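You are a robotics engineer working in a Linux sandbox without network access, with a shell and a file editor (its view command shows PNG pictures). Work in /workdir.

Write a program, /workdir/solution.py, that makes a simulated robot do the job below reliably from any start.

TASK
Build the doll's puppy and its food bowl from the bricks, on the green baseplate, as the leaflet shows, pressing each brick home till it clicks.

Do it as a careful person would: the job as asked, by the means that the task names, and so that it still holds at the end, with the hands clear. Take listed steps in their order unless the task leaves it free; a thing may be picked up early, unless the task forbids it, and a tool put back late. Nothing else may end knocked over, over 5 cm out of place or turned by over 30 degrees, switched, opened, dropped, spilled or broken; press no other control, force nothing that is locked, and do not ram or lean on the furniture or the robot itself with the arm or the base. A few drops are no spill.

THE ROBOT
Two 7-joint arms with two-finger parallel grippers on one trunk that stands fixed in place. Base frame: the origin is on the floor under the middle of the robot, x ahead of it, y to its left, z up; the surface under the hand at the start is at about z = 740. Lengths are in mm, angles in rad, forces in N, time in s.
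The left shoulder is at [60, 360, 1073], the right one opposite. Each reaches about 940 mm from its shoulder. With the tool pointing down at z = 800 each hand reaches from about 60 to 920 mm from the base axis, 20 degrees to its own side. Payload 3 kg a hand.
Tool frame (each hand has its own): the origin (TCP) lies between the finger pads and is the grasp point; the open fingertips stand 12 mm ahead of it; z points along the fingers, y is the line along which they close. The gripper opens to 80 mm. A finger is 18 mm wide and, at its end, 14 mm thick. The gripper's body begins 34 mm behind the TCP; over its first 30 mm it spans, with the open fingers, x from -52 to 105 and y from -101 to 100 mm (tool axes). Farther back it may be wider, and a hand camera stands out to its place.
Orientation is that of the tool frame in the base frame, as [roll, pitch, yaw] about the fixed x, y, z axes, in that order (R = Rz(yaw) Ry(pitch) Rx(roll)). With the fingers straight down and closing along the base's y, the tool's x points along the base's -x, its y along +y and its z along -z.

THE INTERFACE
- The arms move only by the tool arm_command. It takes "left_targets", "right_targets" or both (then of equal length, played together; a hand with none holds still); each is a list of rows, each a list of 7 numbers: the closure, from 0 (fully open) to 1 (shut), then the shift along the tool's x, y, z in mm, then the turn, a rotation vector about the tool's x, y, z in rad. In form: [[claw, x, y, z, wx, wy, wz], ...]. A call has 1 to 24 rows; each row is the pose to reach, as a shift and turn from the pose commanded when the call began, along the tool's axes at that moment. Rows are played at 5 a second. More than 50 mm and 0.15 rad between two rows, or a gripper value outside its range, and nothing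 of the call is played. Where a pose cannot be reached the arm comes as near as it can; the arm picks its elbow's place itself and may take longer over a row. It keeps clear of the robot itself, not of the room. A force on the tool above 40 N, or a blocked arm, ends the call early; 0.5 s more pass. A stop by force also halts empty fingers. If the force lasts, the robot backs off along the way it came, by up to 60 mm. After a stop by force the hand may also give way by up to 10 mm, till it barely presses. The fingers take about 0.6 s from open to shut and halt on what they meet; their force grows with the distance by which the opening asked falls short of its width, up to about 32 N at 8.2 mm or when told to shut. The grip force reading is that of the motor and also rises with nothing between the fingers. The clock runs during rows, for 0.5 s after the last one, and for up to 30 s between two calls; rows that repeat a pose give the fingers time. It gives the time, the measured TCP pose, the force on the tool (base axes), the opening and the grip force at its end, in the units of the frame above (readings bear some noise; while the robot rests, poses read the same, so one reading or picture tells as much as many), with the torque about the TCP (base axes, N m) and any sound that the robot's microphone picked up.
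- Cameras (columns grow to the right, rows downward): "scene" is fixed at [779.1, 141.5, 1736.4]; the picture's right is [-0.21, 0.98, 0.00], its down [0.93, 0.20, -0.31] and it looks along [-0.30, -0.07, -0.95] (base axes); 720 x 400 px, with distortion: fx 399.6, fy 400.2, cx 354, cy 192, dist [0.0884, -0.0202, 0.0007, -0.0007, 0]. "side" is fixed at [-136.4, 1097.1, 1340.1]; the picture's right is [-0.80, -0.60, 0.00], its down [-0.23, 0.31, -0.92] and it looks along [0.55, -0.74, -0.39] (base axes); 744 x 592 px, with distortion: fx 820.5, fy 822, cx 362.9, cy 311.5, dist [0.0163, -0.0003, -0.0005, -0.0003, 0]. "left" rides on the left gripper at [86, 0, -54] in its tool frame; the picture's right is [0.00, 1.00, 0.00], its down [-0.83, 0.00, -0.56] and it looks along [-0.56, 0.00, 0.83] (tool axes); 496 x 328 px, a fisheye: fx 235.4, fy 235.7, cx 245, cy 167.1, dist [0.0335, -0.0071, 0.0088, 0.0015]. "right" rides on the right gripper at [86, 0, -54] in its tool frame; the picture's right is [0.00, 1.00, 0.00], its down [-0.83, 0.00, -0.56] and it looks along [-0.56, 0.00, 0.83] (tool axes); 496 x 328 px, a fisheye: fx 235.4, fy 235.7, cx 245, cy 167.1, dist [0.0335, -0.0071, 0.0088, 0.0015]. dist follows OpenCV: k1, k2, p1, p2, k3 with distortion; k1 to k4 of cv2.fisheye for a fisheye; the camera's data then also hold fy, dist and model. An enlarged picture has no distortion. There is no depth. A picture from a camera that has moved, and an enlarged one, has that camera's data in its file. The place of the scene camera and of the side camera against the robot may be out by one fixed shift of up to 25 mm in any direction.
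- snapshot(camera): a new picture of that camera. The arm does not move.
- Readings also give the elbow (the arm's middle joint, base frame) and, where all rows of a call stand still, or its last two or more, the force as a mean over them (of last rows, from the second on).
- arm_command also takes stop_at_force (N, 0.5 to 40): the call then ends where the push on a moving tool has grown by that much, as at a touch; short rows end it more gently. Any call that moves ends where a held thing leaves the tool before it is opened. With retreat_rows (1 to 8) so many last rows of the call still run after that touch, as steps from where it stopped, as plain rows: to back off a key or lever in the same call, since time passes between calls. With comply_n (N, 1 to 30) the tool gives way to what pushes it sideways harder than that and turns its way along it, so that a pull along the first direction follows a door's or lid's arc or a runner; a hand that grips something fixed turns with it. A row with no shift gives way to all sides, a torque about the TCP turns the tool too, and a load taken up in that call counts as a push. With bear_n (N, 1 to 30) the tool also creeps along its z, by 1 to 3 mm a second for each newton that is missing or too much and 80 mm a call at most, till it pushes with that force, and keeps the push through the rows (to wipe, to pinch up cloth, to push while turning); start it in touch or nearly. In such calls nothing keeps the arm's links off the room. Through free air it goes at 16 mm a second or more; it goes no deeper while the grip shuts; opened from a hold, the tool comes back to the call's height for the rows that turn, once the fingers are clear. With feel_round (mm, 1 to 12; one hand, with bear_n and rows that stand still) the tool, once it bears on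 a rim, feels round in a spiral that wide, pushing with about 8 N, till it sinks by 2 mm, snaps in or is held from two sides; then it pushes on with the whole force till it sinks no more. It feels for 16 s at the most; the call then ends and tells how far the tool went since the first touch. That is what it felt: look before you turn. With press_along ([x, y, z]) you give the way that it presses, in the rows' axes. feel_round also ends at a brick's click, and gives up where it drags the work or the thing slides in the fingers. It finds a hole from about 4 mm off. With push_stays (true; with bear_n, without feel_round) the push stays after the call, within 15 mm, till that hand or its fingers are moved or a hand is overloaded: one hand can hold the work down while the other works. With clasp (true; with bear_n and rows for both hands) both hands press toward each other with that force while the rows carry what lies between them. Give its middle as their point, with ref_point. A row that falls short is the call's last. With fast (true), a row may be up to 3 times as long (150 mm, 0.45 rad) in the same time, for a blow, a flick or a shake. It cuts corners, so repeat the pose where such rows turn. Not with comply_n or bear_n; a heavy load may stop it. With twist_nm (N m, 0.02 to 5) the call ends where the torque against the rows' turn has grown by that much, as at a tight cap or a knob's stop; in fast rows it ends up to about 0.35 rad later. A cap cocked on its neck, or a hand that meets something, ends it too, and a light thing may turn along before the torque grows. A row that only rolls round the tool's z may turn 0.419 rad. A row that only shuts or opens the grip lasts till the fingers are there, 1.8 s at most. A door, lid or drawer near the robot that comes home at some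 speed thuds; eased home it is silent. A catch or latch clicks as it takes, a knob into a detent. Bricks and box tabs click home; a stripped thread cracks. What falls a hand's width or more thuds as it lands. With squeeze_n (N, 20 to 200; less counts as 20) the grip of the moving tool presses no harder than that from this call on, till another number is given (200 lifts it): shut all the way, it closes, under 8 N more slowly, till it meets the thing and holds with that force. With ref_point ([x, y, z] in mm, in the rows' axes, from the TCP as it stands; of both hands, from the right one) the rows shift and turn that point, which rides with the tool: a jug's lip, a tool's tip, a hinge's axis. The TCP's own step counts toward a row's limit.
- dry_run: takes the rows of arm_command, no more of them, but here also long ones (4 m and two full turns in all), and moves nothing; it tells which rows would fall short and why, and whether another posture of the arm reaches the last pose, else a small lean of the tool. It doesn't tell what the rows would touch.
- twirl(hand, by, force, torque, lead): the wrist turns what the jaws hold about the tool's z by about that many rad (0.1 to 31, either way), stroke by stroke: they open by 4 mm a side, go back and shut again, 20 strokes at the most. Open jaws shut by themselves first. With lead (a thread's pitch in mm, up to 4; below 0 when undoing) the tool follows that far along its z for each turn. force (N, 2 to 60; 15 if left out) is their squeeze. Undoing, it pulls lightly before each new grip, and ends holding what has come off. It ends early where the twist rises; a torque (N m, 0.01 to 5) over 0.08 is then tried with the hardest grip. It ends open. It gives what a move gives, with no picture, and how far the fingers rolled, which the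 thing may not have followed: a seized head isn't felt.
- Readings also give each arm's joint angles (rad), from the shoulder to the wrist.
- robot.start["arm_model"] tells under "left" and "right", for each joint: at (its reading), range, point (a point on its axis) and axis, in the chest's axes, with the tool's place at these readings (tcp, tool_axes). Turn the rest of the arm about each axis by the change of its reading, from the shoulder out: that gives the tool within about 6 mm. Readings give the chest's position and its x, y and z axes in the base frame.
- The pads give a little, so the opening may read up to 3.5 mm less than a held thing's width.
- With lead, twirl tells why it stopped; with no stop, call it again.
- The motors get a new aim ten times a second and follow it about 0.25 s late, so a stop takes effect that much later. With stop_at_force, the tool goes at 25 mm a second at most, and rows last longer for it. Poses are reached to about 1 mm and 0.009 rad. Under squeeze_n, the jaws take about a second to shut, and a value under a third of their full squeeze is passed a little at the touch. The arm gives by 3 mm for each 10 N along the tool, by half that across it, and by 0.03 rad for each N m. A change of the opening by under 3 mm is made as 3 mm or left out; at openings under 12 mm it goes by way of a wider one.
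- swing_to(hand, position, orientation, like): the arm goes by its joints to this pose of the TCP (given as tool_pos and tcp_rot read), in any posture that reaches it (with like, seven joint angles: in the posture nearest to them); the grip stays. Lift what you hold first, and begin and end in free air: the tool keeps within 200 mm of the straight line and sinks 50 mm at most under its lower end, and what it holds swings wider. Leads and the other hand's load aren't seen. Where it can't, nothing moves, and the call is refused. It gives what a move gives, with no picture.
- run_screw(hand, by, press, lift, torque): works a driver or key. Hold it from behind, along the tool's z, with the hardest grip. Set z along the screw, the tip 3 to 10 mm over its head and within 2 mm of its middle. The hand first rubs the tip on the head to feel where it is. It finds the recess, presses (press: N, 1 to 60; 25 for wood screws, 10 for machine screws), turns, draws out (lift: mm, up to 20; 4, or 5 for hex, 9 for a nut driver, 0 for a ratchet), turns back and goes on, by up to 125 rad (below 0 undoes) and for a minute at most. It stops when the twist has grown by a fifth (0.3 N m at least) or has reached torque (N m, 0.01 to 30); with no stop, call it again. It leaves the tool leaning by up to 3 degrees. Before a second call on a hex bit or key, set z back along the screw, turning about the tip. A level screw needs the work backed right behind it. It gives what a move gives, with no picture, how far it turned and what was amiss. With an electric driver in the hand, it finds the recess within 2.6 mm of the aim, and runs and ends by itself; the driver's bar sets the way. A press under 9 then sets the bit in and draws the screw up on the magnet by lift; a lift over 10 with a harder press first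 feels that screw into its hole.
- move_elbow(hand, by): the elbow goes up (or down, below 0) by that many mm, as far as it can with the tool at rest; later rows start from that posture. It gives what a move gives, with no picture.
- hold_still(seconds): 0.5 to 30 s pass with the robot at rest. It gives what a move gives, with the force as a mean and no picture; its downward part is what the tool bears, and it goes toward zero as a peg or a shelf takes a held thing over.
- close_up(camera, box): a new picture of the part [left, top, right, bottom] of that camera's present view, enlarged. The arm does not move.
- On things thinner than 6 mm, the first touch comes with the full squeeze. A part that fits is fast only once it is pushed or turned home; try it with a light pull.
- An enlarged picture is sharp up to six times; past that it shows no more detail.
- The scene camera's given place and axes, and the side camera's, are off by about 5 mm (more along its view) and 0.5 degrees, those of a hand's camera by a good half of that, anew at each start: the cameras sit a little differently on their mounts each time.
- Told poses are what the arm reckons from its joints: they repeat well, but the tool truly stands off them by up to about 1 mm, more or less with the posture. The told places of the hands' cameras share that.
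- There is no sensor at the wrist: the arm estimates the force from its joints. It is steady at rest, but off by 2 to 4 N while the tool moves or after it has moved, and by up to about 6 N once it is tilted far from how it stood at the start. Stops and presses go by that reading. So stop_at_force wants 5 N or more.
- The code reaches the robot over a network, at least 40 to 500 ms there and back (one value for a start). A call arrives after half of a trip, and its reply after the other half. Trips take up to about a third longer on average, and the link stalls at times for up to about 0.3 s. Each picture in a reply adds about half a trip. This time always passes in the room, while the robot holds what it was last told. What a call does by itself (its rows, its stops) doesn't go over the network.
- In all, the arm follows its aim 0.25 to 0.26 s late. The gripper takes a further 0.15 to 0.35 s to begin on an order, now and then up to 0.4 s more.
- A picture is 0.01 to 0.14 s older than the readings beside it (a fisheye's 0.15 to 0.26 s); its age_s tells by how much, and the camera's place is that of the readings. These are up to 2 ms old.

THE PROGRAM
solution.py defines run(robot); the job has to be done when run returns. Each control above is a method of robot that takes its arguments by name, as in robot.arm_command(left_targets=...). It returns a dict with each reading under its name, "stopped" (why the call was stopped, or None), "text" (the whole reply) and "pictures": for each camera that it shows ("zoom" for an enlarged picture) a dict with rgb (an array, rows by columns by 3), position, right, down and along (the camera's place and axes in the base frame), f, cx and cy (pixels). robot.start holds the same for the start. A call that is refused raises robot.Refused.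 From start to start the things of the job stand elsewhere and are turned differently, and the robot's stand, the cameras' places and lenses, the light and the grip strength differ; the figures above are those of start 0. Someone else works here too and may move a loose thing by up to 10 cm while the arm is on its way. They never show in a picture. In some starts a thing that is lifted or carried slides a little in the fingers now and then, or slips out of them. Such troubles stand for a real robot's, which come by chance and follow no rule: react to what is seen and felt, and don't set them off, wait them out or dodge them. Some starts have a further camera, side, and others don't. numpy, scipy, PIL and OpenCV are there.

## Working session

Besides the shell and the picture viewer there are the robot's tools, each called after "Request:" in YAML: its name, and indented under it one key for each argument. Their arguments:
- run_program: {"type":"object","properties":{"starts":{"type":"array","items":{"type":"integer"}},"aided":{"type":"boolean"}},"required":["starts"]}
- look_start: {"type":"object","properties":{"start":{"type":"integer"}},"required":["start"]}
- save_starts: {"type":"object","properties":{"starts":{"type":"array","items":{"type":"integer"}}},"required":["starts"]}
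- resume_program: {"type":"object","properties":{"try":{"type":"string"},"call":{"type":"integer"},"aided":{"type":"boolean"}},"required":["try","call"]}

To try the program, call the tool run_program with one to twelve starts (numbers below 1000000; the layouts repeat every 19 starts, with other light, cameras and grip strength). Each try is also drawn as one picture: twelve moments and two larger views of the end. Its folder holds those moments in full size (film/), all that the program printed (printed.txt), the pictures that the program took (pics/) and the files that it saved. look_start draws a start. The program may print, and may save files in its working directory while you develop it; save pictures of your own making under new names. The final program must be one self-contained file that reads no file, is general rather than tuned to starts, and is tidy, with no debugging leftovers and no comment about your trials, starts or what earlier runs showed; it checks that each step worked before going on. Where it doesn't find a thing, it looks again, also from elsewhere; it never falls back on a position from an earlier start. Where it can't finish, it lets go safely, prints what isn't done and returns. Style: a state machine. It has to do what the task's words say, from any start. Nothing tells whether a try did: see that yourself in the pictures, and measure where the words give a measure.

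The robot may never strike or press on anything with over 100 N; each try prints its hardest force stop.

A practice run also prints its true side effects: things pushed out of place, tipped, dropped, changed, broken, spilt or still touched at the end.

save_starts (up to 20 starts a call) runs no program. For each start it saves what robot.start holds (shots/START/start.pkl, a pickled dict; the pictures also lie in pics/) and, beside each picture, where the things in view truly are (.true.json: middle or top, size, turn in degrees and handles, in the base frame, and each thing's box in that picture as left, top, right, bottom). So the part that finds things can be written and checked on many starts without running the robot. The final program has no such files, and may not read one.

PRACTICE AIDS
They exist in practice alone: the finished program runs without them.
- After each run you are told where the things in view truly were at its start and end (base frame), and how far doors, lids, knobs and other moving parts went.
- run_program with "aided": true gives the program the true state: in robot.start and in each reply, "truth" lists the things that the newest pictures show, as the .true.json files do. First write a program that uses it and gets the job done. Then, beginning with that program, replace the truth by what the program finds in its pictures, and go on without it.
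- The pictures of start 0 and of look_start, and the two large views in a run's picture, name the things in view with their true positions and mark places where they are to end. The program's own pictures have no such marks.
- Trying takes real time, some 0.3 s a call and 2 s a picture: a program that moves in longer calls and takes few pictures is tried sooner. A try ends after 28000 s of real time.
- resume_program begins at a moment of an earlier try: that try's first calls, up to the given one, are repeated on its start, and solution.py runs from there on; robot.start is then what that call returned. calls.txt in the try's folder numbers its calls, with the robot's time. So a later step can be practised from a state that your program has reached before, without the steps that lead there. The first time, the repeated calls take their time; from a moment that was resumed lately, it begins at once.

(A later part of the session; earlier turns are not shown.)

Request:
run_program:
  starts: [30,31,32,33,34,35,36,63,75,76,77,78]
  aided: false

```text
start 30: the program ran to its end; ended at 866 s after 679 calls; force stops 0; side effects: none; picture: runs/037_start30/film.png
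truly, at the start (base frame, mm): green base plate middle [558.0, -118.0, 745.0], turned -90.0 degrees; white two-by-two brick middle [577.0, -383.0, 752.0], turned 1.0 degrees; white two-by-two brick middle [584.0, 133.0, 752.0], turned -47.0 degrees; orange two-by-two brick middle [521.0, 70.0, 752.0], turned -11.0 degrees; orange two-by-two brick middle [504.0, -333.0, 752.0], turned -69.0 degrees; blue two-by-two brick middle [681.0, 199.0, 752.0], turned 165.0 degrees; yellow two-by-two building tile middle [626.0, -446.0, 743.0], turned -104.0 degrees; white two-by-six building plate middle [432.0, 0.0, 745.0], turned -155.0 degrees; orange two-by-four brick middle [423.0, -232.0, 752.0], turned 75.0 degrees; white two-by-two brick middle [674.0, -171.0, 752.0], turned 134.0 degrees; brown two-by-two building tile middle [618.0, 34.0, 743.0], turned 69.0 degrees; orange two-by-two sloped brick middle [464.0, 224.0, 752.0], turned -13.0 degrees; red two-by-two building plate middle [425.0, -148.0, 745.0], turned -99.0 degrees; white two-by-three brick middle [661.0, -86.0, 752.0], turned -73.0 degrees; orange two-by-four building plate middle [538.0, -472.0, 745.0], turned 173.0 degrees; black one-by-two building tile middle [472.0, 77.0, 743.0], turned -69.0 degrees
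truly, at the end (base frame, mm): green base plate middle [556.0, -120.0, 745.0], turned -90.0 degrees; white two-by-two brick middle [556.0, -72.0, 758.0], turned -180.0 degrees; white two-by-two brick middle [556.0, -136.0, 758.0], turned -180.0 degrees; orange two-by-two brick middle [557.0, -136.0, 854.0], turned 90.0 degrees; orange two-by-two brick middle [556.0, -72.0, 777.0], turned 90.0 degrees; blue two-by-two brick middle [524.0, -184.0, 758.0], turned 0.0 degrees; yellow two-by-two building tile middle [524.0, -184.0, 769.0], turned 0.0 degrees; white two-by-six building plate middle [556.0, -104.0, 790.0], turned -90.0 degrees; orange two-by-four brick middle [556.0, -88.0, 803.0], turned 90.0 degrees; white two-by-two brick middle [556.0, -136.0, 803.0], turned -180.0 degrees; brown two-by-two building tile middle [556.0, -104.0, 814.0], turned 90.0 degrees; orange two-by-two sloped brick middle [556.0, -72.0, 822.0], turned -90.0 degrees; red two-by-two building plate middle [556.0, -136.0, 816.0], turned 0.0 degrees; white two-by-three brick middle [557.0, -144.0, 829.0], turned 90.0 degrees; orange two-by-four building plate middle [557.0, -136.0, 867.0], turned 0.0 degrees; black one-by-two building tile middle [557.0, -160.0, 839.0], turned 0.0 degrees
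reach: the orange 2x4 plate is not where it was

start 31: the program ran to its end; ended at 875 s after 714 calls; force stops 0; side effects: none; picture: runs/037_start31/film.png
truly, at the start (base frame, mm): green base plate middle [532.0, 93.0, 745.0], turned 83.0 degrees; white two-by-two brick middle [604.0, -152.0, 752.0], turned -57.0 degrees; white two-by-two brick middle [485.0, 265.0, 752.0], turned 6.0 degrees; orange two-by-two brick middle [432.0, 467.0, 752.0], turned 30.0 degrees; orange two-by-two brick middle [686.0, 122.0, 752.0], turned -31.0 degrees; blue two-by-two brick middle [711.0, -19.0, 752.0], turned -5.0 degrees; yellow two-by-two building tile middle [410.0, -227.0, 743.0], turned -34.0 degrees; white two-by-six building plate middle [525.0, 418.0, 745.0], turned -138.0 degrees; orange two-by-four brick middle [508.0, -265.0, 752.0], turned -6.0 degrees; white two-by-two brick middle [580.0, -229.0, 752.0], turned -85.0 degrees; brown two-by-two building tile middle [429.0, 218.0, 743.0], turned 135.0 degrees; orange two-by-two sloped brick middle [630.0, 155.0, 752.0], turned -90.0 degrees; red two-by-two building plate middle [499.0, -144.0, 745.0], turned -131.0 degrees; white two-by-three brick middle [492.0, -43.0, 752.0], turned -131.0 degrees; orange two-by-four building plate middle [611.0, -77.0, 745.0], turned -168.0 degrees; black one-by-two building tile middle [690.0, 267.0, 743.0], turned 83.0 degrees
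truly, at the end (base frame, mm): green base plate middle [526.0, 88.0, 745.0], turned 84.0 degrees; white two-by-two brick middle [525.0, 72.0, 758.0], turned 84.0 degrees; white two-by-two brick middle [531.0, 136.0, 758.0], turned -96.0 degrees; orange two-by-two brick middle [525.0, 72.0, 854.0], turned -96.0 degrees; orange two-by-two brick middle [525.0, 72.0, 777.0], turned 174.0 degrees; blue two-by-two brick middle [488.0, 28.0, 758.0], turned 174.0 degrees; yellow two-by-two building tile middle [488.0, 28.0, 769.0], turned 84.0 degrees; white two-by-six building plate middle [528.0, 104.0, 790.0], turned 84.0 degrees; orange two-by-four brick middle [529.0, 120.0, 803.0], turned 84.0 degrees; white two-by-two brick middle [525.0, 72.0, 803.0], turned -96.0 degrees; brown two-by-two building tile middle [528.0, 104.0, 814.0], turned 84.0 degrees; orange two-by-two sloped brick middle [531.0, 136.0, 822.0], turned -96.0 degrees; red two-by-two building plate middle [525.0, 72.0, 816.0], turned -96.0 degrees; white two-by-three brick middle [524.0, 64.0, 829.0], turned -96.0 degrees; orange two-by-four building plate middle [525.0, 72.0, 841.0], turned 174.0 degrees; black one-by-two building tile middle [522.0, 48.0, 839.0], turned -6.0 degrees
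reach: the orange sloped brick is not where it was

start 32: the program ran to its end; ended at 917 s after 725 calls; force stops 0; side effects: none; picture: runs/037_start32/film.png
truly, at the start (base frame, mm): green base plate middle [635.0, 83.0, 745.0], turned 46.0 degrees; white two-by-two brick middle [429.0, -304.0, 752.0], turned 40.0 degrees; white two-by-two brick middle [390.0, 277.0, 752.0], turned -30.0 degrees; orange two-by-two brick middle [420.0, 90.0, 752.0], turned -98.0 degrees; orange two-by-two brick middle [434.0, -200.0, 752.0], turned 113.0 degrees; blue two-by-two brick middle [582.0, 208.0, 752.0], turned -13.0 degrees; yellow two-by-two building tile middle [569.0, -135.0, 743.0], turned -75.0 degrees; white two-by-six building plate middle [402.0, 458.0, 745.0], turned 126.0 degrees; orange two-by-four brick middle [545.0, -205.0, 752.0], turned 55.0 degrees; white two-by-two brick middle [505.0, 120.0, 752.0], turned -44.0 degrees; brown two-by-two building tile middle [568.0, 404.0, 743.0], turned -157.0 degrees; orange two-by-two sloped brick middle [605.0, 306.0, 752.0], turned -110.0 degrees; red two-by-two building plate middle [473.0, -108.0, 745.0], turned -123.0 degrees; white two-by-three brick middle [457.0, 256.0, 752.0], turned 45.0 degrees; orange two-by-four building plate middle [634.0, -50.0, 745.0], turned 18.0 degrees; black one-by-two building tile middle [487.0, 18.0, 743.0], turned 18.0 degrees
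truly, at the end (base frame, mm): green base plate middle [633.0, 83.0, 745.0], turned 45.0 degrees; white two-by-two brick middle [621.0, 72.0, 803.0], turned -135.0 degrees; white two-by-two brick middle [667.0, 117.0, 758.0], turned 45.0 degrees; orange two-by-two brick middle [667.0, 117.0, 777.0], turned 45.0 degrees; orange two-by-two brick middle [621.0, 72.0, 854.0], turned 45.0 degrees; blue two-by-two brick middle [565.0, 60.0, 758.0], turned 135.0 degrees; yellow two-by-two building tile middle [565.0, 60.0, 769.0], turned 135.0 degrees; white two-by-six building plate middle [644.0, 94.0, 790.0], turned -135.0 degrees; orange two-by-four brick middle [655.0, 106.0, 803.0], turned -135.0 degrees; white two-by-two brick middle [621.0, 72.0, 758.0], turned 45.0 degrees; brown two-by-two building tile middle [644.0, 94.0, 814.0], turned -45.0 degrees; orange two-by-two sloped brick middle [667.0, 117.0, 822.0], turned -135.0 degrees; red two-by-two building plate middle [621.0, 72.0, 816.0], turned 45.0 degrees; white two-by-three brick middle [616.0, 66.0, 829.0], turned -135.0 degrees; orange two-by-four building plate middle [621.0, 72.0, 867.0], turned -45.0 degrees; black one-by-two building tile middle [604.0, 55.0, 839.0], turned 135.0 degrees
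approach: the left hand was stopped in row 4 (left hand): the held thing left the tool; the commanded pose is now the measured one
approach: the right hand was stopped in row 9 (right hand): the held thing left the tool; the commanded pose is now the measured one

start 33: the program ran to its end; ended at 870 s after 665 calls; force stops 0; side effects: none; picture: runs/037_start33/film.png
truly, at the start (base frame, mm): green base plate middle [546.0, 91.0, 745.0], turned -93.0 degrees; white two-by-two brick middle [474.0, -192.0, 752.0], turned -168.0 degrees; white two-by-two brick middle [451.0, 446.0, 752.0], turned -169.0 degrees; orange two-by-two brick middle [523.0, 492.0, 752.0], turned -134.0 degrees; orange two-by-two brick middle [537.0, -249.0, 752.0], turned -94.0 degrees; blue two-by-two brick middle [492.0, 298.0, 752.0], turned -126.0 degrees; yellow two-by-two building tile middle [449.0, -73.0, 743.0], turned -70.0 degrees; white two-by-six building plate middle [699.0, 335.0, 745.0], turned -163.0 degrees; orange two-by-four brick middle [388.0, -22.0, 752.0], turned -80.0 degrees; white two-by-two brick middle [429.0, -278.0, 752.0], turned -111.0 degrees; brown two-by-two building tile middle [654.0, 410.0, 743.0], turned 172.0 degrees; orange two-by-two sloped brick middle [599.0, 414.0, 752.0], turned 122.0 degrees; red two-by-two building plate middle [645.0, 139.0, 745.0], turned 38.0 degrees; white two-by-three brick middle [589.0, 309.0, 752.0], turned 164.0 degrees; orange two-by-four building plate middle [537.0, -98.0, 745.0], turned -4.0 degrees; black one-by-two building tile middle [443.0, 80.0, 743.0], turned 98.0 degrees
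truly, at the end (base frame, mm): green base plate middle [544.0, 92.0, 745.0], turned -92.0 degrees; white two-by-two brick middle [544.0, 108.0, 758.0], turned -92.0 degrees; white two-by-two brick middle [544.0, 108.0, 803.0], turned -2.0 degrees; orange two-by-two brick middle [544.0, 108.0, 854.0], turned -92.0 degrees; orange two-by-two brick middle [544.0, 108.0, 777.0], turned -2.0 degrees; blue two-by-two brick middle [578.0, 155.0, 758.0], turned -92.0 degrees; yellow two-by-two building tile middle [578.0, 155.0, 769.0], turned -2.0 degrees; white two-by-six building plate middle [543.0, 76.0, 790.0], turned 88.0 degrees; orange two-by-four brick middle [543.0, 60.0, 803.0], turned -92.0 degrees; white two-by-two brick middle [542.0, 44.0, 758.0], turned -92.0 degrees; brown two-by-two building tile middle [543.0, 76.0, 814.0], turned 88.0 degrees; orange two-by-two sloped brick middle [542.0, 44.0, 822.0], turned 88.0 degrees; red two-by-two building plate middle [544.0, 108.0, 816.0], turned 88.0 degrees; white two-by-three brick middle [544.0, 116.0, 829.0], turned 88.0 degrees; orange two-by-four building plate middle [544.0, 108.0, 841.0], turned -2.0 degrees; black one-by-two building tile middle [545.0, 132.0, 839.0], turned -2.0 degrees

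start 34: the program ran to its end; ended at 1243 s after 884 calls; force stops 0; side effects: none; picture: runs/037_start34/film.png
truly, at the start (base frame, mm): green base plate middle [650.0, 68.0, 745.0], turned 83.0 degrees; white two-by-two brick middle [514.0, -95.0, 752.0], turned -176.0 degrees; white two-by-two brick middle [631.0, 359.0, 752.0], turned 101.0 degrees; orange two-by-two brick middle [852.0, 261.0, 752.0], turned 155.0 degrees; orange two-by-two brick middle [762.0, -128.0, 752.0], turned 94.0 degrees; blue two-by-two brick middle [663.0, 201.0, 752.0], turned -153.0 degrees; yellow two-by-two building tile middle [591.0, -103.0, 743.0], turned 59.0 degrees; white two-by-six building plate middle [767.0, 326.0, 745.0], turned -169.0 degrees; orange two-by-four brick middle [766.0, 106.0, 752.0], turned -81.0 degrees; white two-by-two brick middle [518.0, 12.0, 752.0], turned 78.0 degrees; brown two-by-two building tile middle [646.0, 530.0, 743.0], turned -51.0 degrees; orange two-by-two sloped brick middle [547.0, 431.0, 752.0], turned -117.0 degrees; red two-by-two building plate middle [781.0, 234.0, 745.0], turned 144.0 degrees; white two-by-three brick middle [872.0, 372.0, 752.0], turned -178.0 degrees; orange two-by-four building plate middle [750.0, -20.0, 745.0], turned 110.0 degrees; black one-by-two building tile middle [608.0, 259.0, 743.0], turned 116.0 degrees
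truly, at the end (base frame, mm): green base plate middle [644.0, 66.0, 745.0], turned 83.0 degrees; white two-by-two brick middle [642.0, 51.0, 758.0], turned -7.0 degrees; white two-by-two brick middle [642.0, 51.0, 803.0], turned 83.0 degrees; orange two-by-two brick middle [642.0, 50.0, 854.0], turned -7.0 degrees; orange two-by-two brick middle [642.0, 51.0, 777.0], turned -7.0 degrees; blue two-by-two brick middle [604.0, 7.0, 758.0], turned 83.0 degrees; yellow two-by-two building tile middle [604.0, 7.0, 769.0], turned 173.0 degrees; white two-by-six building plate middle [646.0, 82.0, 790.0], turned 83.0 degrees; orange two-by-four brick middle [648.0, 98.0, 803.0], turned 83.0 degrees; white two-by-two brick middle [650.0, 114.0, 758.0], turned 173.0 degrees; brown two-by-two building tile middle [646.0, 82.0, 814.0], turned -97.0 degrees; orange two-by-two sloped brick middle [650.0, 114.0, 822.0], turned -97.0 degrees; red two-by-two building plate middle [642.0, 51.0, 816.0], turned 83.0 degrees; white two-by-three brick middle [641.0, 43.0, 829.0], turned 83.0 degrees; orange two-by-four building plate middle [642.0, 50.0, 867.0], turned 173.0 degrees; black one-by-two building tile middle [639.0, 27.0, 839.0], turned -7.0 degrees
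reach: the white 2x2 brick is not where it was
align: row 1 steps farther than a row can; nothing moved
approach: the left hand was stopped in row 14 (left hand): the held thing left the tool; the commanded pose is now the measured one
set_down: the right hand was stopped in row 3 (right hand): the held thing left the tool; the commanded pose is now the measured one

start 35: the program ran to its end; ended at 1108 s after 712 calls; force stops 0; side effects: none; picture: runs/037_start35/film.png
truly, at the start (base frame, mm): green base plate middle [680.0, 69.0, 745.0], turned 172.0 degrees; white two-by-two brick middle [645.0, -144.0, 752.0], turned -160.0 degrees; white two-by-two brick middle [456.0, 128.0, 752.0], turned -84.0 degrees; orange two-by-two brick middle [674.0, 165.0, 752.0], turned -160.0 degrees; orange two-by-two brick middle [441.0, -315.0, 752.0], turned -33.0 degrees; blue two-by-two brick middle [631.0, 415.0, 752.0], turned -55.0 degrees; yellow two-by-two building tile middle [590.0, -110.0, 743.0], turned 13.0 degrees; white two-by-six building plate middle [818.0, 265.0, 745.0], turned 89.0 degrees; orange two-by-four brick middle [492.0, 62.0, 752.0], turned -97.0 degrees; white two-by-two brick middle [711.0, -265.0, 752.0], turned -68.0 degrees; brown two-by-two building tile middle [449.0, 469.0, 743.0], turned 130.0 degrees; orange two-by-two sloped brick middle [742.0, -34.0, 752.0], turned -155.0 degrees; red two-by-two building plate middle [512.0, -293.0, 745.0], turned -124.0 degrees; white two-by-three brick middle [446.0, 301.0, 752.0], turned 62.0 degrees; orange two-by-four building plate middle [479.0, -230.0, 745.0], turned -164.0 degrees; black one-by-two building tile middle [607.0, 351.0, 743.0], turned -27.0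 degrees
truly, at the end (base frame, mm): green base plate middle [679.0, 69.0, 745.0], turned 173.0 degrees; white two-by-two brick middle [663.0, 71.0, 758.0], turned -97.0 degrees; white two-by-two brick middle [727.0, 63.0, 758.0], turned -7.0 degrees; orange two-by-two brick middle [727.0, 63.0, 777.0], turned -97.0 degrees; orange two-by-two brick middle [663.0, 71.0, 777.0], turned 83.0 degrees; blue two-by-two brick middle [620.0, 108.0, 758.0], turned -7.0 degrees; yellow two-by-two building tile middle [620.0, 108.0, 769.0], turned 83.0 degrees; white two-by-six building plate middle [695.0, 67.0, 790.0], turned 173.0 degrees; orange two-by-four brick middle [711.0, 65.0, 803.0], turned -7.0 degrees; white two-by-two brick middle [663.0, 71.0, 803.0], turned 83.0 degrees; brown two-by-two building tile middle [695.0, 67.0, 814.0], turned -97.0 degrees; orange two-by-two sloped brick middle [727.0, 63.0, 822.0], turned 173.0 degrees; red two-by-two building plate middle [663.0, 71.0, 816.0], turned -7.0 degrees; white two-by-three brick middle [655.0, 72.0, 829.0], turned 173.0 degrees; orange two-by-four building plate middle [663.0, 71.0, 867.0], turned -97.0 degrees; black one-by-two building tile middle [639.0, 74.0, 839.0], turned -97.0 degrees
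reach: the blue 2x2 brick is not where it was
approach: the right hand was stopped in row 10 (right hand): the held thing left the tool; the commanded pose is now the measured one

start 36: the program ran to its end; ended at 857 s after 678 calls; force stops 0; side effects: none; picture: runs/037_start36/film.png
truly, at the start (base frame, mm): green base plate middle [528.0, -7.0, 745.0], turned 7.0 degrees; white two-by-two brick middle [391.0, -21.0, 752.0], turned 132.0 degrees; white two-by-two brick middle [477.0, 337.0, 752.0], turned -63.0 degrees; orange two-by-two brick middle [635.0, 329.0, 752.0], turned -108.0 degrees; orange two-by-two brick middle [411.0, -151.0, 752.0], turned 28.0 degrees; blue two-by-two brick middle [616.0, 251.0, 752.0], turned -134.0 degrees; yellow two-by-two building tile middle [676.0, -297.0, 743.0], turned -92.0 degrees; white two-by-six building plate middle [655.0, 153.0, 745.0], turned -50.0 degrees; orange two-by-four brick middle [564.0, -169.0, 752.0], turned -127.0 degrees; white two-by-two brick middle [671.0, 46.0, 752.0], turned -159.0 degrees; brown two-by-two building tile middle [522.0, 198.0, 743.0], turned 125.0 degrees; orange two-by-two sloped brick middle [459.0, 277.0, 752.0], turned -171.0 degrees; red two-by-two building plate middle [649.0, -172.0, 745.0], turned 34.0 degrees; white two-by-three brick middle [721.0, 433.0, 752.0], turned 11.0 degrees; orange two-by-four building plate middle [517.0, 94.0, 745.0], turned -173.0 degrees; black one-by-two building tile middle [529.0, 282.0, 743.0], turned -127.0 degrees
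truly, at the end (base frame, mm): green base plate middle [527.0, -4.0, 745.0], turned 8.0 degrees; white two-by-two brick middle [575.0, 3.0, 758.0], turned -82.0 degrees; white two-by-two brick middle [511.0, -6.0, 758.0], turned 8.0 degrees; orange two-by-two brick middle [511.0, -6.0, 854.0], turned -82.0 degrees; orange two-by-two brick middle [575.0, 3.0, 777.0], turned 98.0 degrees; blue two-by-two brick middle [459.0, 19.0, 758.0], turned -82.0 degrees; yellow two-by-two building tile middle [459.0, 19.0, 769.0], turned 8.0 degrees; white two-by-six building plate middle [543.0, -1.0, 790.0], turned 8.0 degrees; orange two-by-four brick middle [559.0, 1.0, 803.0], turned 8.0 degrees; white two-by-two brick middle [511.0, -6.0, 803.0], turned 8.0 degrees; brown two-by-two building tile middle [543.0, -1.0, 814.0], turned -172.0 degrees; orange two-by-two sloped brick middle [575.0, 3.0, 822.0], turned -172.0 degrees; red two-by-two building plate middle [511.0, -6.0, 816.0], turned -172.0 degrees; white two-by-three brick middle [503.0, -7.0, 829.0], turned -172.0 degrees; orange two-by-four building plate middle [511.0, -6.0, 841.0], turned 98.0 degrees; black one-by-two building tile middle [487.0, -9.0, 839.0], turned -82.0 degrees
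reach: the white 2x2 brick is not where it was

start 63: the program ran to its end; ended at 1165 s after 819 calls; force stops 0; side effects: none; picture: runs/037_start63/film.png
truly, at the start (base frame, mm): green base plate middle [561.0, 52.0, 745.0], turned -89.0 degrees; white two-by-two brick middle [684.0, -121.0, 752.0], turned -3.0 degrees; white two-by-two brick middle [653.0, 372.0, 752.0], turned -144.0 degrees; orange two-by-two brick middle [535.0, 354.0, 752.0], turned 45.0 degrees; orange two-by-two brick middle [568.0, -201.0, 752.0], turned -146.0 degrees; blue two-by-two brick middle [441.0, 56.0, 752.0], turned 61.0 degrees; yellow two-by-two building tile middle [468.0, -37.0, 743.0], turned 84.0 degrees; white two-by-six building plate middle [628.0, 267.0, 745.0], turned -22.0 degrees; orange two-by-four brick middle [686.0, -36.0, 752.0], turned -65.0 degrees; white two-by-two brick middle [640.0, -219.0, 752.0], turned -44.0 degrees; brown two-by-two building tile middle [534.0, 237.0, 743.0], turned -123.0 degrees; orange two-by-two sloped brick middle [652.0, 53.0, 752.0], turned 140.0 degrees; red two-by-two building plate middle [450.0, 196.0, 745.0], turned 168.0 degrees; white two-by-three brick middle [508.0, 429.0, 752.0], turned 155.0 degrees; orange two-by-four building plate middle [418.0, -143.0, 745.0], turned -89.0 degrees; black one-by-two building tile middle [551.0, 180.0, 743.0], turned -71.0 degrees
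truly, at the end (base frame, mm): green base plate middle [558.0, 50.0, 745.0], turned -88.0 degrees; white two-by-two brick middle [557.0, 66.0, 803.0], turned 92.0 degrees; white two-by-two brick middle [557.0, 66.0, 758.0], turned 92.0 degrees; orange two-by-two brick middle [557.0, 66.0, 777.0], turned 92.0 degrees; orange two-by-two brick middle [558.0, 66.0, 854.0], turned -178.0 degrees; blue two-by-two brick middle [587.0, 115.0, 758.0], turned 93.0 degrees; yellow two-by-two building tile middle [587.0, 115.0, 769.0], turned 93.0 degrees; white two-by-six building plate middle [559.0, 34.0, 790.0], turned -88.0 degrees; orange two-by-four brick middle [559.0, 18.0, 803.0], turned -87.0 degrees; white two-by-two brick middle [560.0, 2.0, 758.0], turned 2.0 degrees; brown two-by-two building tile middle [559.0, 34.0, 814.0], turned -177.0 degrees; orange two-by-two sloped brick middle [560.0, 2.0, 822.0], turned 93.0 degrees; red two-by-two building plate middle [557.0, 66.0, 816.0], turned 92.0 degrees; white two-by-three brick middle [557.0, 74.0, 829.0], turned 92.0 degrees; orange two-by-four building plate middle [557.0, 66.0, 841.0], turned 2.0 degrees; black one-by-two building tile middle [556.0, 90.0, 839.0], turned -178.0 degrees
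align: the left hand was stopped in row 2 (left hand): the force on the tool changed by as much as was asked; the commanded pose now lies on the row's line, as far along as the tool got
approach: the left hand was stopped in row 6 (left hand): the held thing left the tool; the commanded pose is now the measured one
approach: the right hand was stopped in row 9 (right hand): the held thing left the tool; the commanded pose is now the measured one

start 75: the program ran to its end; ended at 1603 s after 862 calls; force stops 0; side effects: none; picture: runs/037_start75/film.png
truly, at the start (base frame, mm): green base plate middle [692.0, 90.0, 745.0], turned -97.0 degrees; white two-by-two brick middle [653.0, -282.0, 752.0], turned -2.0 degrees; white two-by-two brick middle [656.0, 219.0, 752.0], turned 70.0 degrees; orange two-by-two brick middle [599.0, 427.0, 752.0], turned 169.0 degrees; orange two-by-two brick middle [658.0, -57.0, 752.0], turned -6.0 degrees; blue two-by-two brick middle [784.0, 162.0, 752.0], turned -103.0 degrees; yellow two-by-two building tile middle [840.0, 65.0, 743.0], turned 75.0 degrees; white two-by-six building plate middle [667.0, 393.0, 745.0], turned -75.0 degrees; orange two-by-four brick middle [563.0, -40.0, 752.0], turned -60.0 degrees; white two-by-two brick middle [570.0, -163.0, 752.0], turned -122.0 degrees; brown two-by-two building tile middle [938.0, 336.0, 743.0], turned -169.0 degrees; orange two-by-two sloped brick middle [794.0, 221.0, 752.0], turned 134.0 degrees; red two-by-two building plate middle [778.0, -242.0, 745.0], turned 39.0 degrees; white two-by-three brick middle [559.0, 102.0, 752.0], turned 75.0 degrees; orange two-by-four building plate middle [812.0, -162.0, 745.0], turned -35.0 degrees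; black one-by-two building tile middle [549.0, 400.0, 743.0], turned 39.0 degrees
truly, at the end (base frame, mm): green base plate middle [690.0, 95.0, 745.0], turned -98.0 degrees; white two-by-two brick middle [687.0, 79.0, 803.0], turned -8.0 degrees; white two-by-two brick middle [697.0, 142.0, 758.0], turned -98.0 degrees; orange two-by-two brick middle [697.0, 142.0, 777.0], turned -8.0 degrees; orange two-by-two brick middle [687.0, 79.0, 777.0], turned 82.0 degrees; blue two-by-two brick middle [649.0, 36.0, 758.0], turned 82.0 degrees; yellow two-by-two building tile middle [649.0, 36.0, 769.0], turned -98.0 degrees; white two-by-six building plate middle [692.0, 110.0, 790.0], turned -98.0 degrees; orange two-by-four brick middle [695.0, 126.0, 803.0], turned -98.0 degrees; white two-by-two brick middle [687.0, 79.0, 758.0], turned 172.0 degrees; brown two-by-two building tile middle [692.0, 110.0, 814.0], turned 172.0 degrees; orange two-by-two sloped brick middle [697.0, 142.0, 822.0], turned -98.0 degrees; red two-by-two building plate middle [688.0, 79.0, 816.0], turned 82.0 degrees; white two-by-three brick middle [686.0, 71.0, 829.0], turned -98.0 degrees; orange two-by-four building plate middle [688.0, 79.0, 841.0], turned -8.0 degrees; black one-by-two building tile middle [684.0, 55.0, 839.0], turned -8.0 degrees
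set_down: the left hand was stopped in row 13 (left hand): the held thing left the tool; the commanded pose is now the measured one
approach: the right hand was stopped in row 5 (right hand): the held thing left the tool; the commanded pose is now the measured one

start 76: the program ran to its end; ended at 1133 s after 739 calls; force stops 0; side effects: none; picture: runs/037_start76/film.png
truly, at the start (base frame, mm): green base plate middle [515.0, -1.0, 745.0], turned -92.0 degrees; white two-by-two brick middle [478.0, -201.0, 752.0], turned -103.0 degrees; white two-by-two brick middle [554.0, 225.0, 752.0], turned -82.0 degrees; orange two-by-two brick middle [575.0, 158.0, 752.0], turned 146.0 degrees; orange two-by-two brick middle [628.0, -25.0, 752.0], turned 45.0 degrees; blue two-by-two brick middle [697.0, 10.0, 752.0], turned 172.0 degrees; yellow two-by-two building tile middle [678.0, -105.0, 743.0], turned 102.0 degrees; white two-by-six building plate middle [660.0, 362.0, 745.0], turned -41.0 degrees; orange two-by-four brick middle [568.0, -157.0, 752.0], turned 1.0 degrees; white two-by-two brick middle [426.0, -96.0, 752.0], turned -166.0 degrees; brown two-by-two building tile middle [531.0, 363.0, 743.0], turned 177.0 degrees; orange two-by-two sloped brick middle [515.0, 283.0, 752.0], turned -138.0 degrees; red two-by-two building plate middle [400.0, 18.0, 745.0], turned -73.0 degrees; white two-by-three brick middle [708.0, 95.0, 752.0], turned -91.0 degrees; orange two-by-four building plate middle [453.0, 204.0, 745.0], turned -159.0 degrees; black one-by-two building tile middle [712.0, 473.0, 743.0], turned 57.0 degrees
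truly, at the end (base frame, mm): green base plate middle [511.0, 3.0, 745.0], turned -93.0 degrees; white two-by-two brick middle [511.0, -13.0, 758.0], turned -92.0 degrees; white two-by-two brick middle [511.0, -13.0, 803.0], turned -93.0 degrees; orange two-by-two brick middle [513.0, 51.0, 777.0], turned -2.0 degrees; orange two-by-two brick middle [511.0, -13.0, 854.0], turned -93.0 degrees; blue two-by-two brick middle [476.0, -60.0, 758.0], turned 87.0 degrees; yellow two-by-two building tile middle [476.0, -60.0, 769.0], turned -93.0 degrees; white two-by-six building plate middle [512.0, 19.0, 790.0], turned -93.0 degrees; orange two-by-four brick middle [513.0, 35.0, 803.0], turned 87.0 degrees; white two-by-two brick middle [513.0, 51.0, 758.0], turned -2.0 degrees; brown two-by-two building tile middle [512.0, 19.0, 814.0], turned 87.0 degrees; orange two-by-two sloped brick middle [513.0, 51.0, 822.0], turned -93.0 degrees; red two-by-two building plate middle [511.0, -13.0, 816.0], turned -2.0 degrees; white two-by-three brick middle [510.0, -21.0, 829.0], turned 88.0 degrees; orange two-by-four building plate middle [511.0, -13.0, 841.0], turned 178.0 degrees; black one-by-two building tile middle [510.0, -37.0, 839.0], turned -2.0 degrees
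approach: the right hand was stopped in row 8 (right hand): the held thing left the tool; the commanded pose is now the measured one
approach: the left hand was stopped in row 8 (left hand): the held thing left the tool; the commanded pose is now the measured one

start 77: the program ran to its end; ended at 977 s after 719 calls; force stops 0; side effects: none; picture: runs/037_start77/film.png
truly, at the start (base frame, mm): green base plate middle [701.0, -99.0, 745.0], turned -91.0 degrees; white two-by-two brick middle [799.0, -195.0, 752.0], turned 95.0 degrees; white two-by-two brick middle [712.0, 384.0, 752.0], turned -94.0 degrees; orange two-by-two brick middle [590.0, 120.0, 752.0], turned -29.0 degrees; orange two-by-two brick middle [578.0, -89.0, 752.0], turned -51.0 degrees; blue two-by-two brick middle [615.0, 187.0, 752.0], turned 84.0 degrees; yellow two-by-two building tile middle [669.0, -218.0, 743.0], turned 57.0 degrees; white two-by-six building plate middle [789.0, 24.0, 745.0], turned 87.0 degrees; orange two-by-four brick middle [555.0, -386.0, 752.0], turned -165.0 degrees; white two-by-two brick middle [586.0, -229.0, 752.0], turned 7.0 degrees; brown two-by-two building tile middle [781.0, 309.0, 743.0], turned -21.0 degrees; orange two-by-two sloped brick middle [724.0, 151.0, 752.0], turned 95.0 degrees; red two-by-two building plate middle [503.0, 145.0, 745.0], turned 179.0 degrees; white two-by-three brick middle [712.0, 57.0, 752.0], turned -175.0 degrees; orange two-by-four building plate middle [505.0, -200.0, 745.0], turned 173.0 degrees; black one-by-two building tile middle [640.0, 53.0, 743.0], turned 41.0 degrees
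truly, at the end (base frame, mm): green base plate middle [700.0, -98.0, 745.0], turned -91.0 degrees; white two-by-two brick middle [700.0, -114.0, 758.0], turned -1.0 degrees; white two-by-two brick middle [700.0, -114.0, 803.0], turned 179.0 degrees; orange two-by-two brick middle [700.0, -114.0, 854.0], turned 89.0 degrees; orange two-by-two brick middle [700.0, -114.0, 777.0], turned 89.0 degrees; blue two-by-two brick middle [667.0, -161.0, 758.0], turned 179.0 degrees; yellow two-by-two building tile middle [667.0, -161.0, 769.0], turned 179.0 degrees; white two-by-six building plate middle [701.0, -82.0, 790.0], turned -91.0 degrees; orange two-by-four brick middle [701.0, -66.0, 803.0], turned 89.0 degrees; white two-by-two brick middle [701.0, -50.0, 758.0], turned -91.0 degrees; brown two-by-two building tile middle [701.0, -82.0, 814.0], turned -91.0 degrees; orange two-by-two sloped brick middle [702.0, -50.0, 822.0], turned -91.0 degrees; red two-by-two building plate middle [700.0, -114.0, 816.0], turned 179.0 degrees; white two-by-three brick middle [700.0, -122.0, 829.0], turned -91.0 degrees; orange two-by-four building plate middle [700.0, -114.0, 841.0], turned 179.0 degrees; black one-by-two building tile middle [700.0, -138.0, 839.0], turned 179.0 degrees
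reach: the yellow 2x2 tile is not where it was

start 78: the program ran to its end; ended at 930 s after 719 calls; force stops 0; side effects: none; picture: runs/037_start78/film.png
truly, at the start (base frame, mm): green base plate middle [711.0, 8.0, 745.0], turned -90.0 degrees; white two-by-two brick middle [771.0, -171.0, 752.0], turned 79.0 degrees; white two-by-two brick middle [856.0, 62.0, 752.0], turned 59.0 degrees; orange two-by-two brick middle [536.0, 121.0, 752.0], turned -6.0 degrees; orange two-by-two brick middle [645.0, -354.0, 752.0], turned 25.0 degrees; blue two-by-two brick middle [781.0, 398.0, 752.0], turned 140.0 degrees; yellow two-by-two building tile middle [667.0, -114.0, 743.0], turned 8.0 degrees; white two-by-six building plate middle [717.0, 308.0, 745.0], turned 63.0 degrees; orange two-by-four brick middle [587.0, -282.0, 752.0], turned 122.0 degrees; white two-by-two brick middle [861.0, -340.0, 752.0], turned 163.0 degrees; brown two-by-two building tile middle [590.0, 309.0, 743.0], turned 139.0 degrees; orange two-by-two sloped brick middle [802.0, 146.0, 752.0], turned 32.0 degrees; red two-by-two building plate middle [608.0, -53.0, 745.0], turned 5.0 degrees; white two-by-three brick middle [539.0, 38.0, 752.0], turned -88.0 degrees; orange two-by-four building plate middle [835.0, -36.0, 745.0], turned 29.0 degrees; black one-by-two building tile middle [617.0, 211.0, 743.0], turned -18.0 degrees
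truly, at the end (base frame, mm): green base plate middle [709.0, 7.0, 745.0], turned -90.0 degrees; white two-by-two brick middle [709.0, 55.0, 758.0], turned 180.0 degrees; white two-by-two brick middle [709.0, -9.0, 803.0], turned 0.0 degrees; orange two-by-two brick middle [709.0, 55.0, 777.0], turned 180.0 degrees; orange two-by-two brick middle [710.0, -9.0, 854.0], turned 180.0 degrees; blue two-by-two brick middle [677.0, -57.0, 758.0], turned 0.0 degrees; yellow two-by-two building tile middle [677.0, -57.0, 769.0], turned -90.0 degrees; white two-by-six building plate middle [709.0, 23.0, 790.0], turned 90.0 degrees; orange two-by-four brick middle [709.0, 39.0, 803.0], turned 90.0 degrees; white two-by-two brick middle [709.0, -9.0, 758.0], turned -90.0 degrees; brown two-by-two building tile middle [709.0, 23.0, 814.0], turned 90.0 degrees; orange two-by-two sloped brick middle [709.0, 55.0, 822.0], turned -90.0 degrees; red two-by-two building plate middle [709.0, -9.0, 816.0], turned 90.0 degrees; white two-by-three brick middle [709.0, -17.0, 829.0], turned -90.0 degrees; orange two-by-four building plate middle [710.0, -9.0, 841.0], turned 0.0 degrees; black one-by-two building tile middle [710.0, -33.0, 839.0], turned 0.0 degrees
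```

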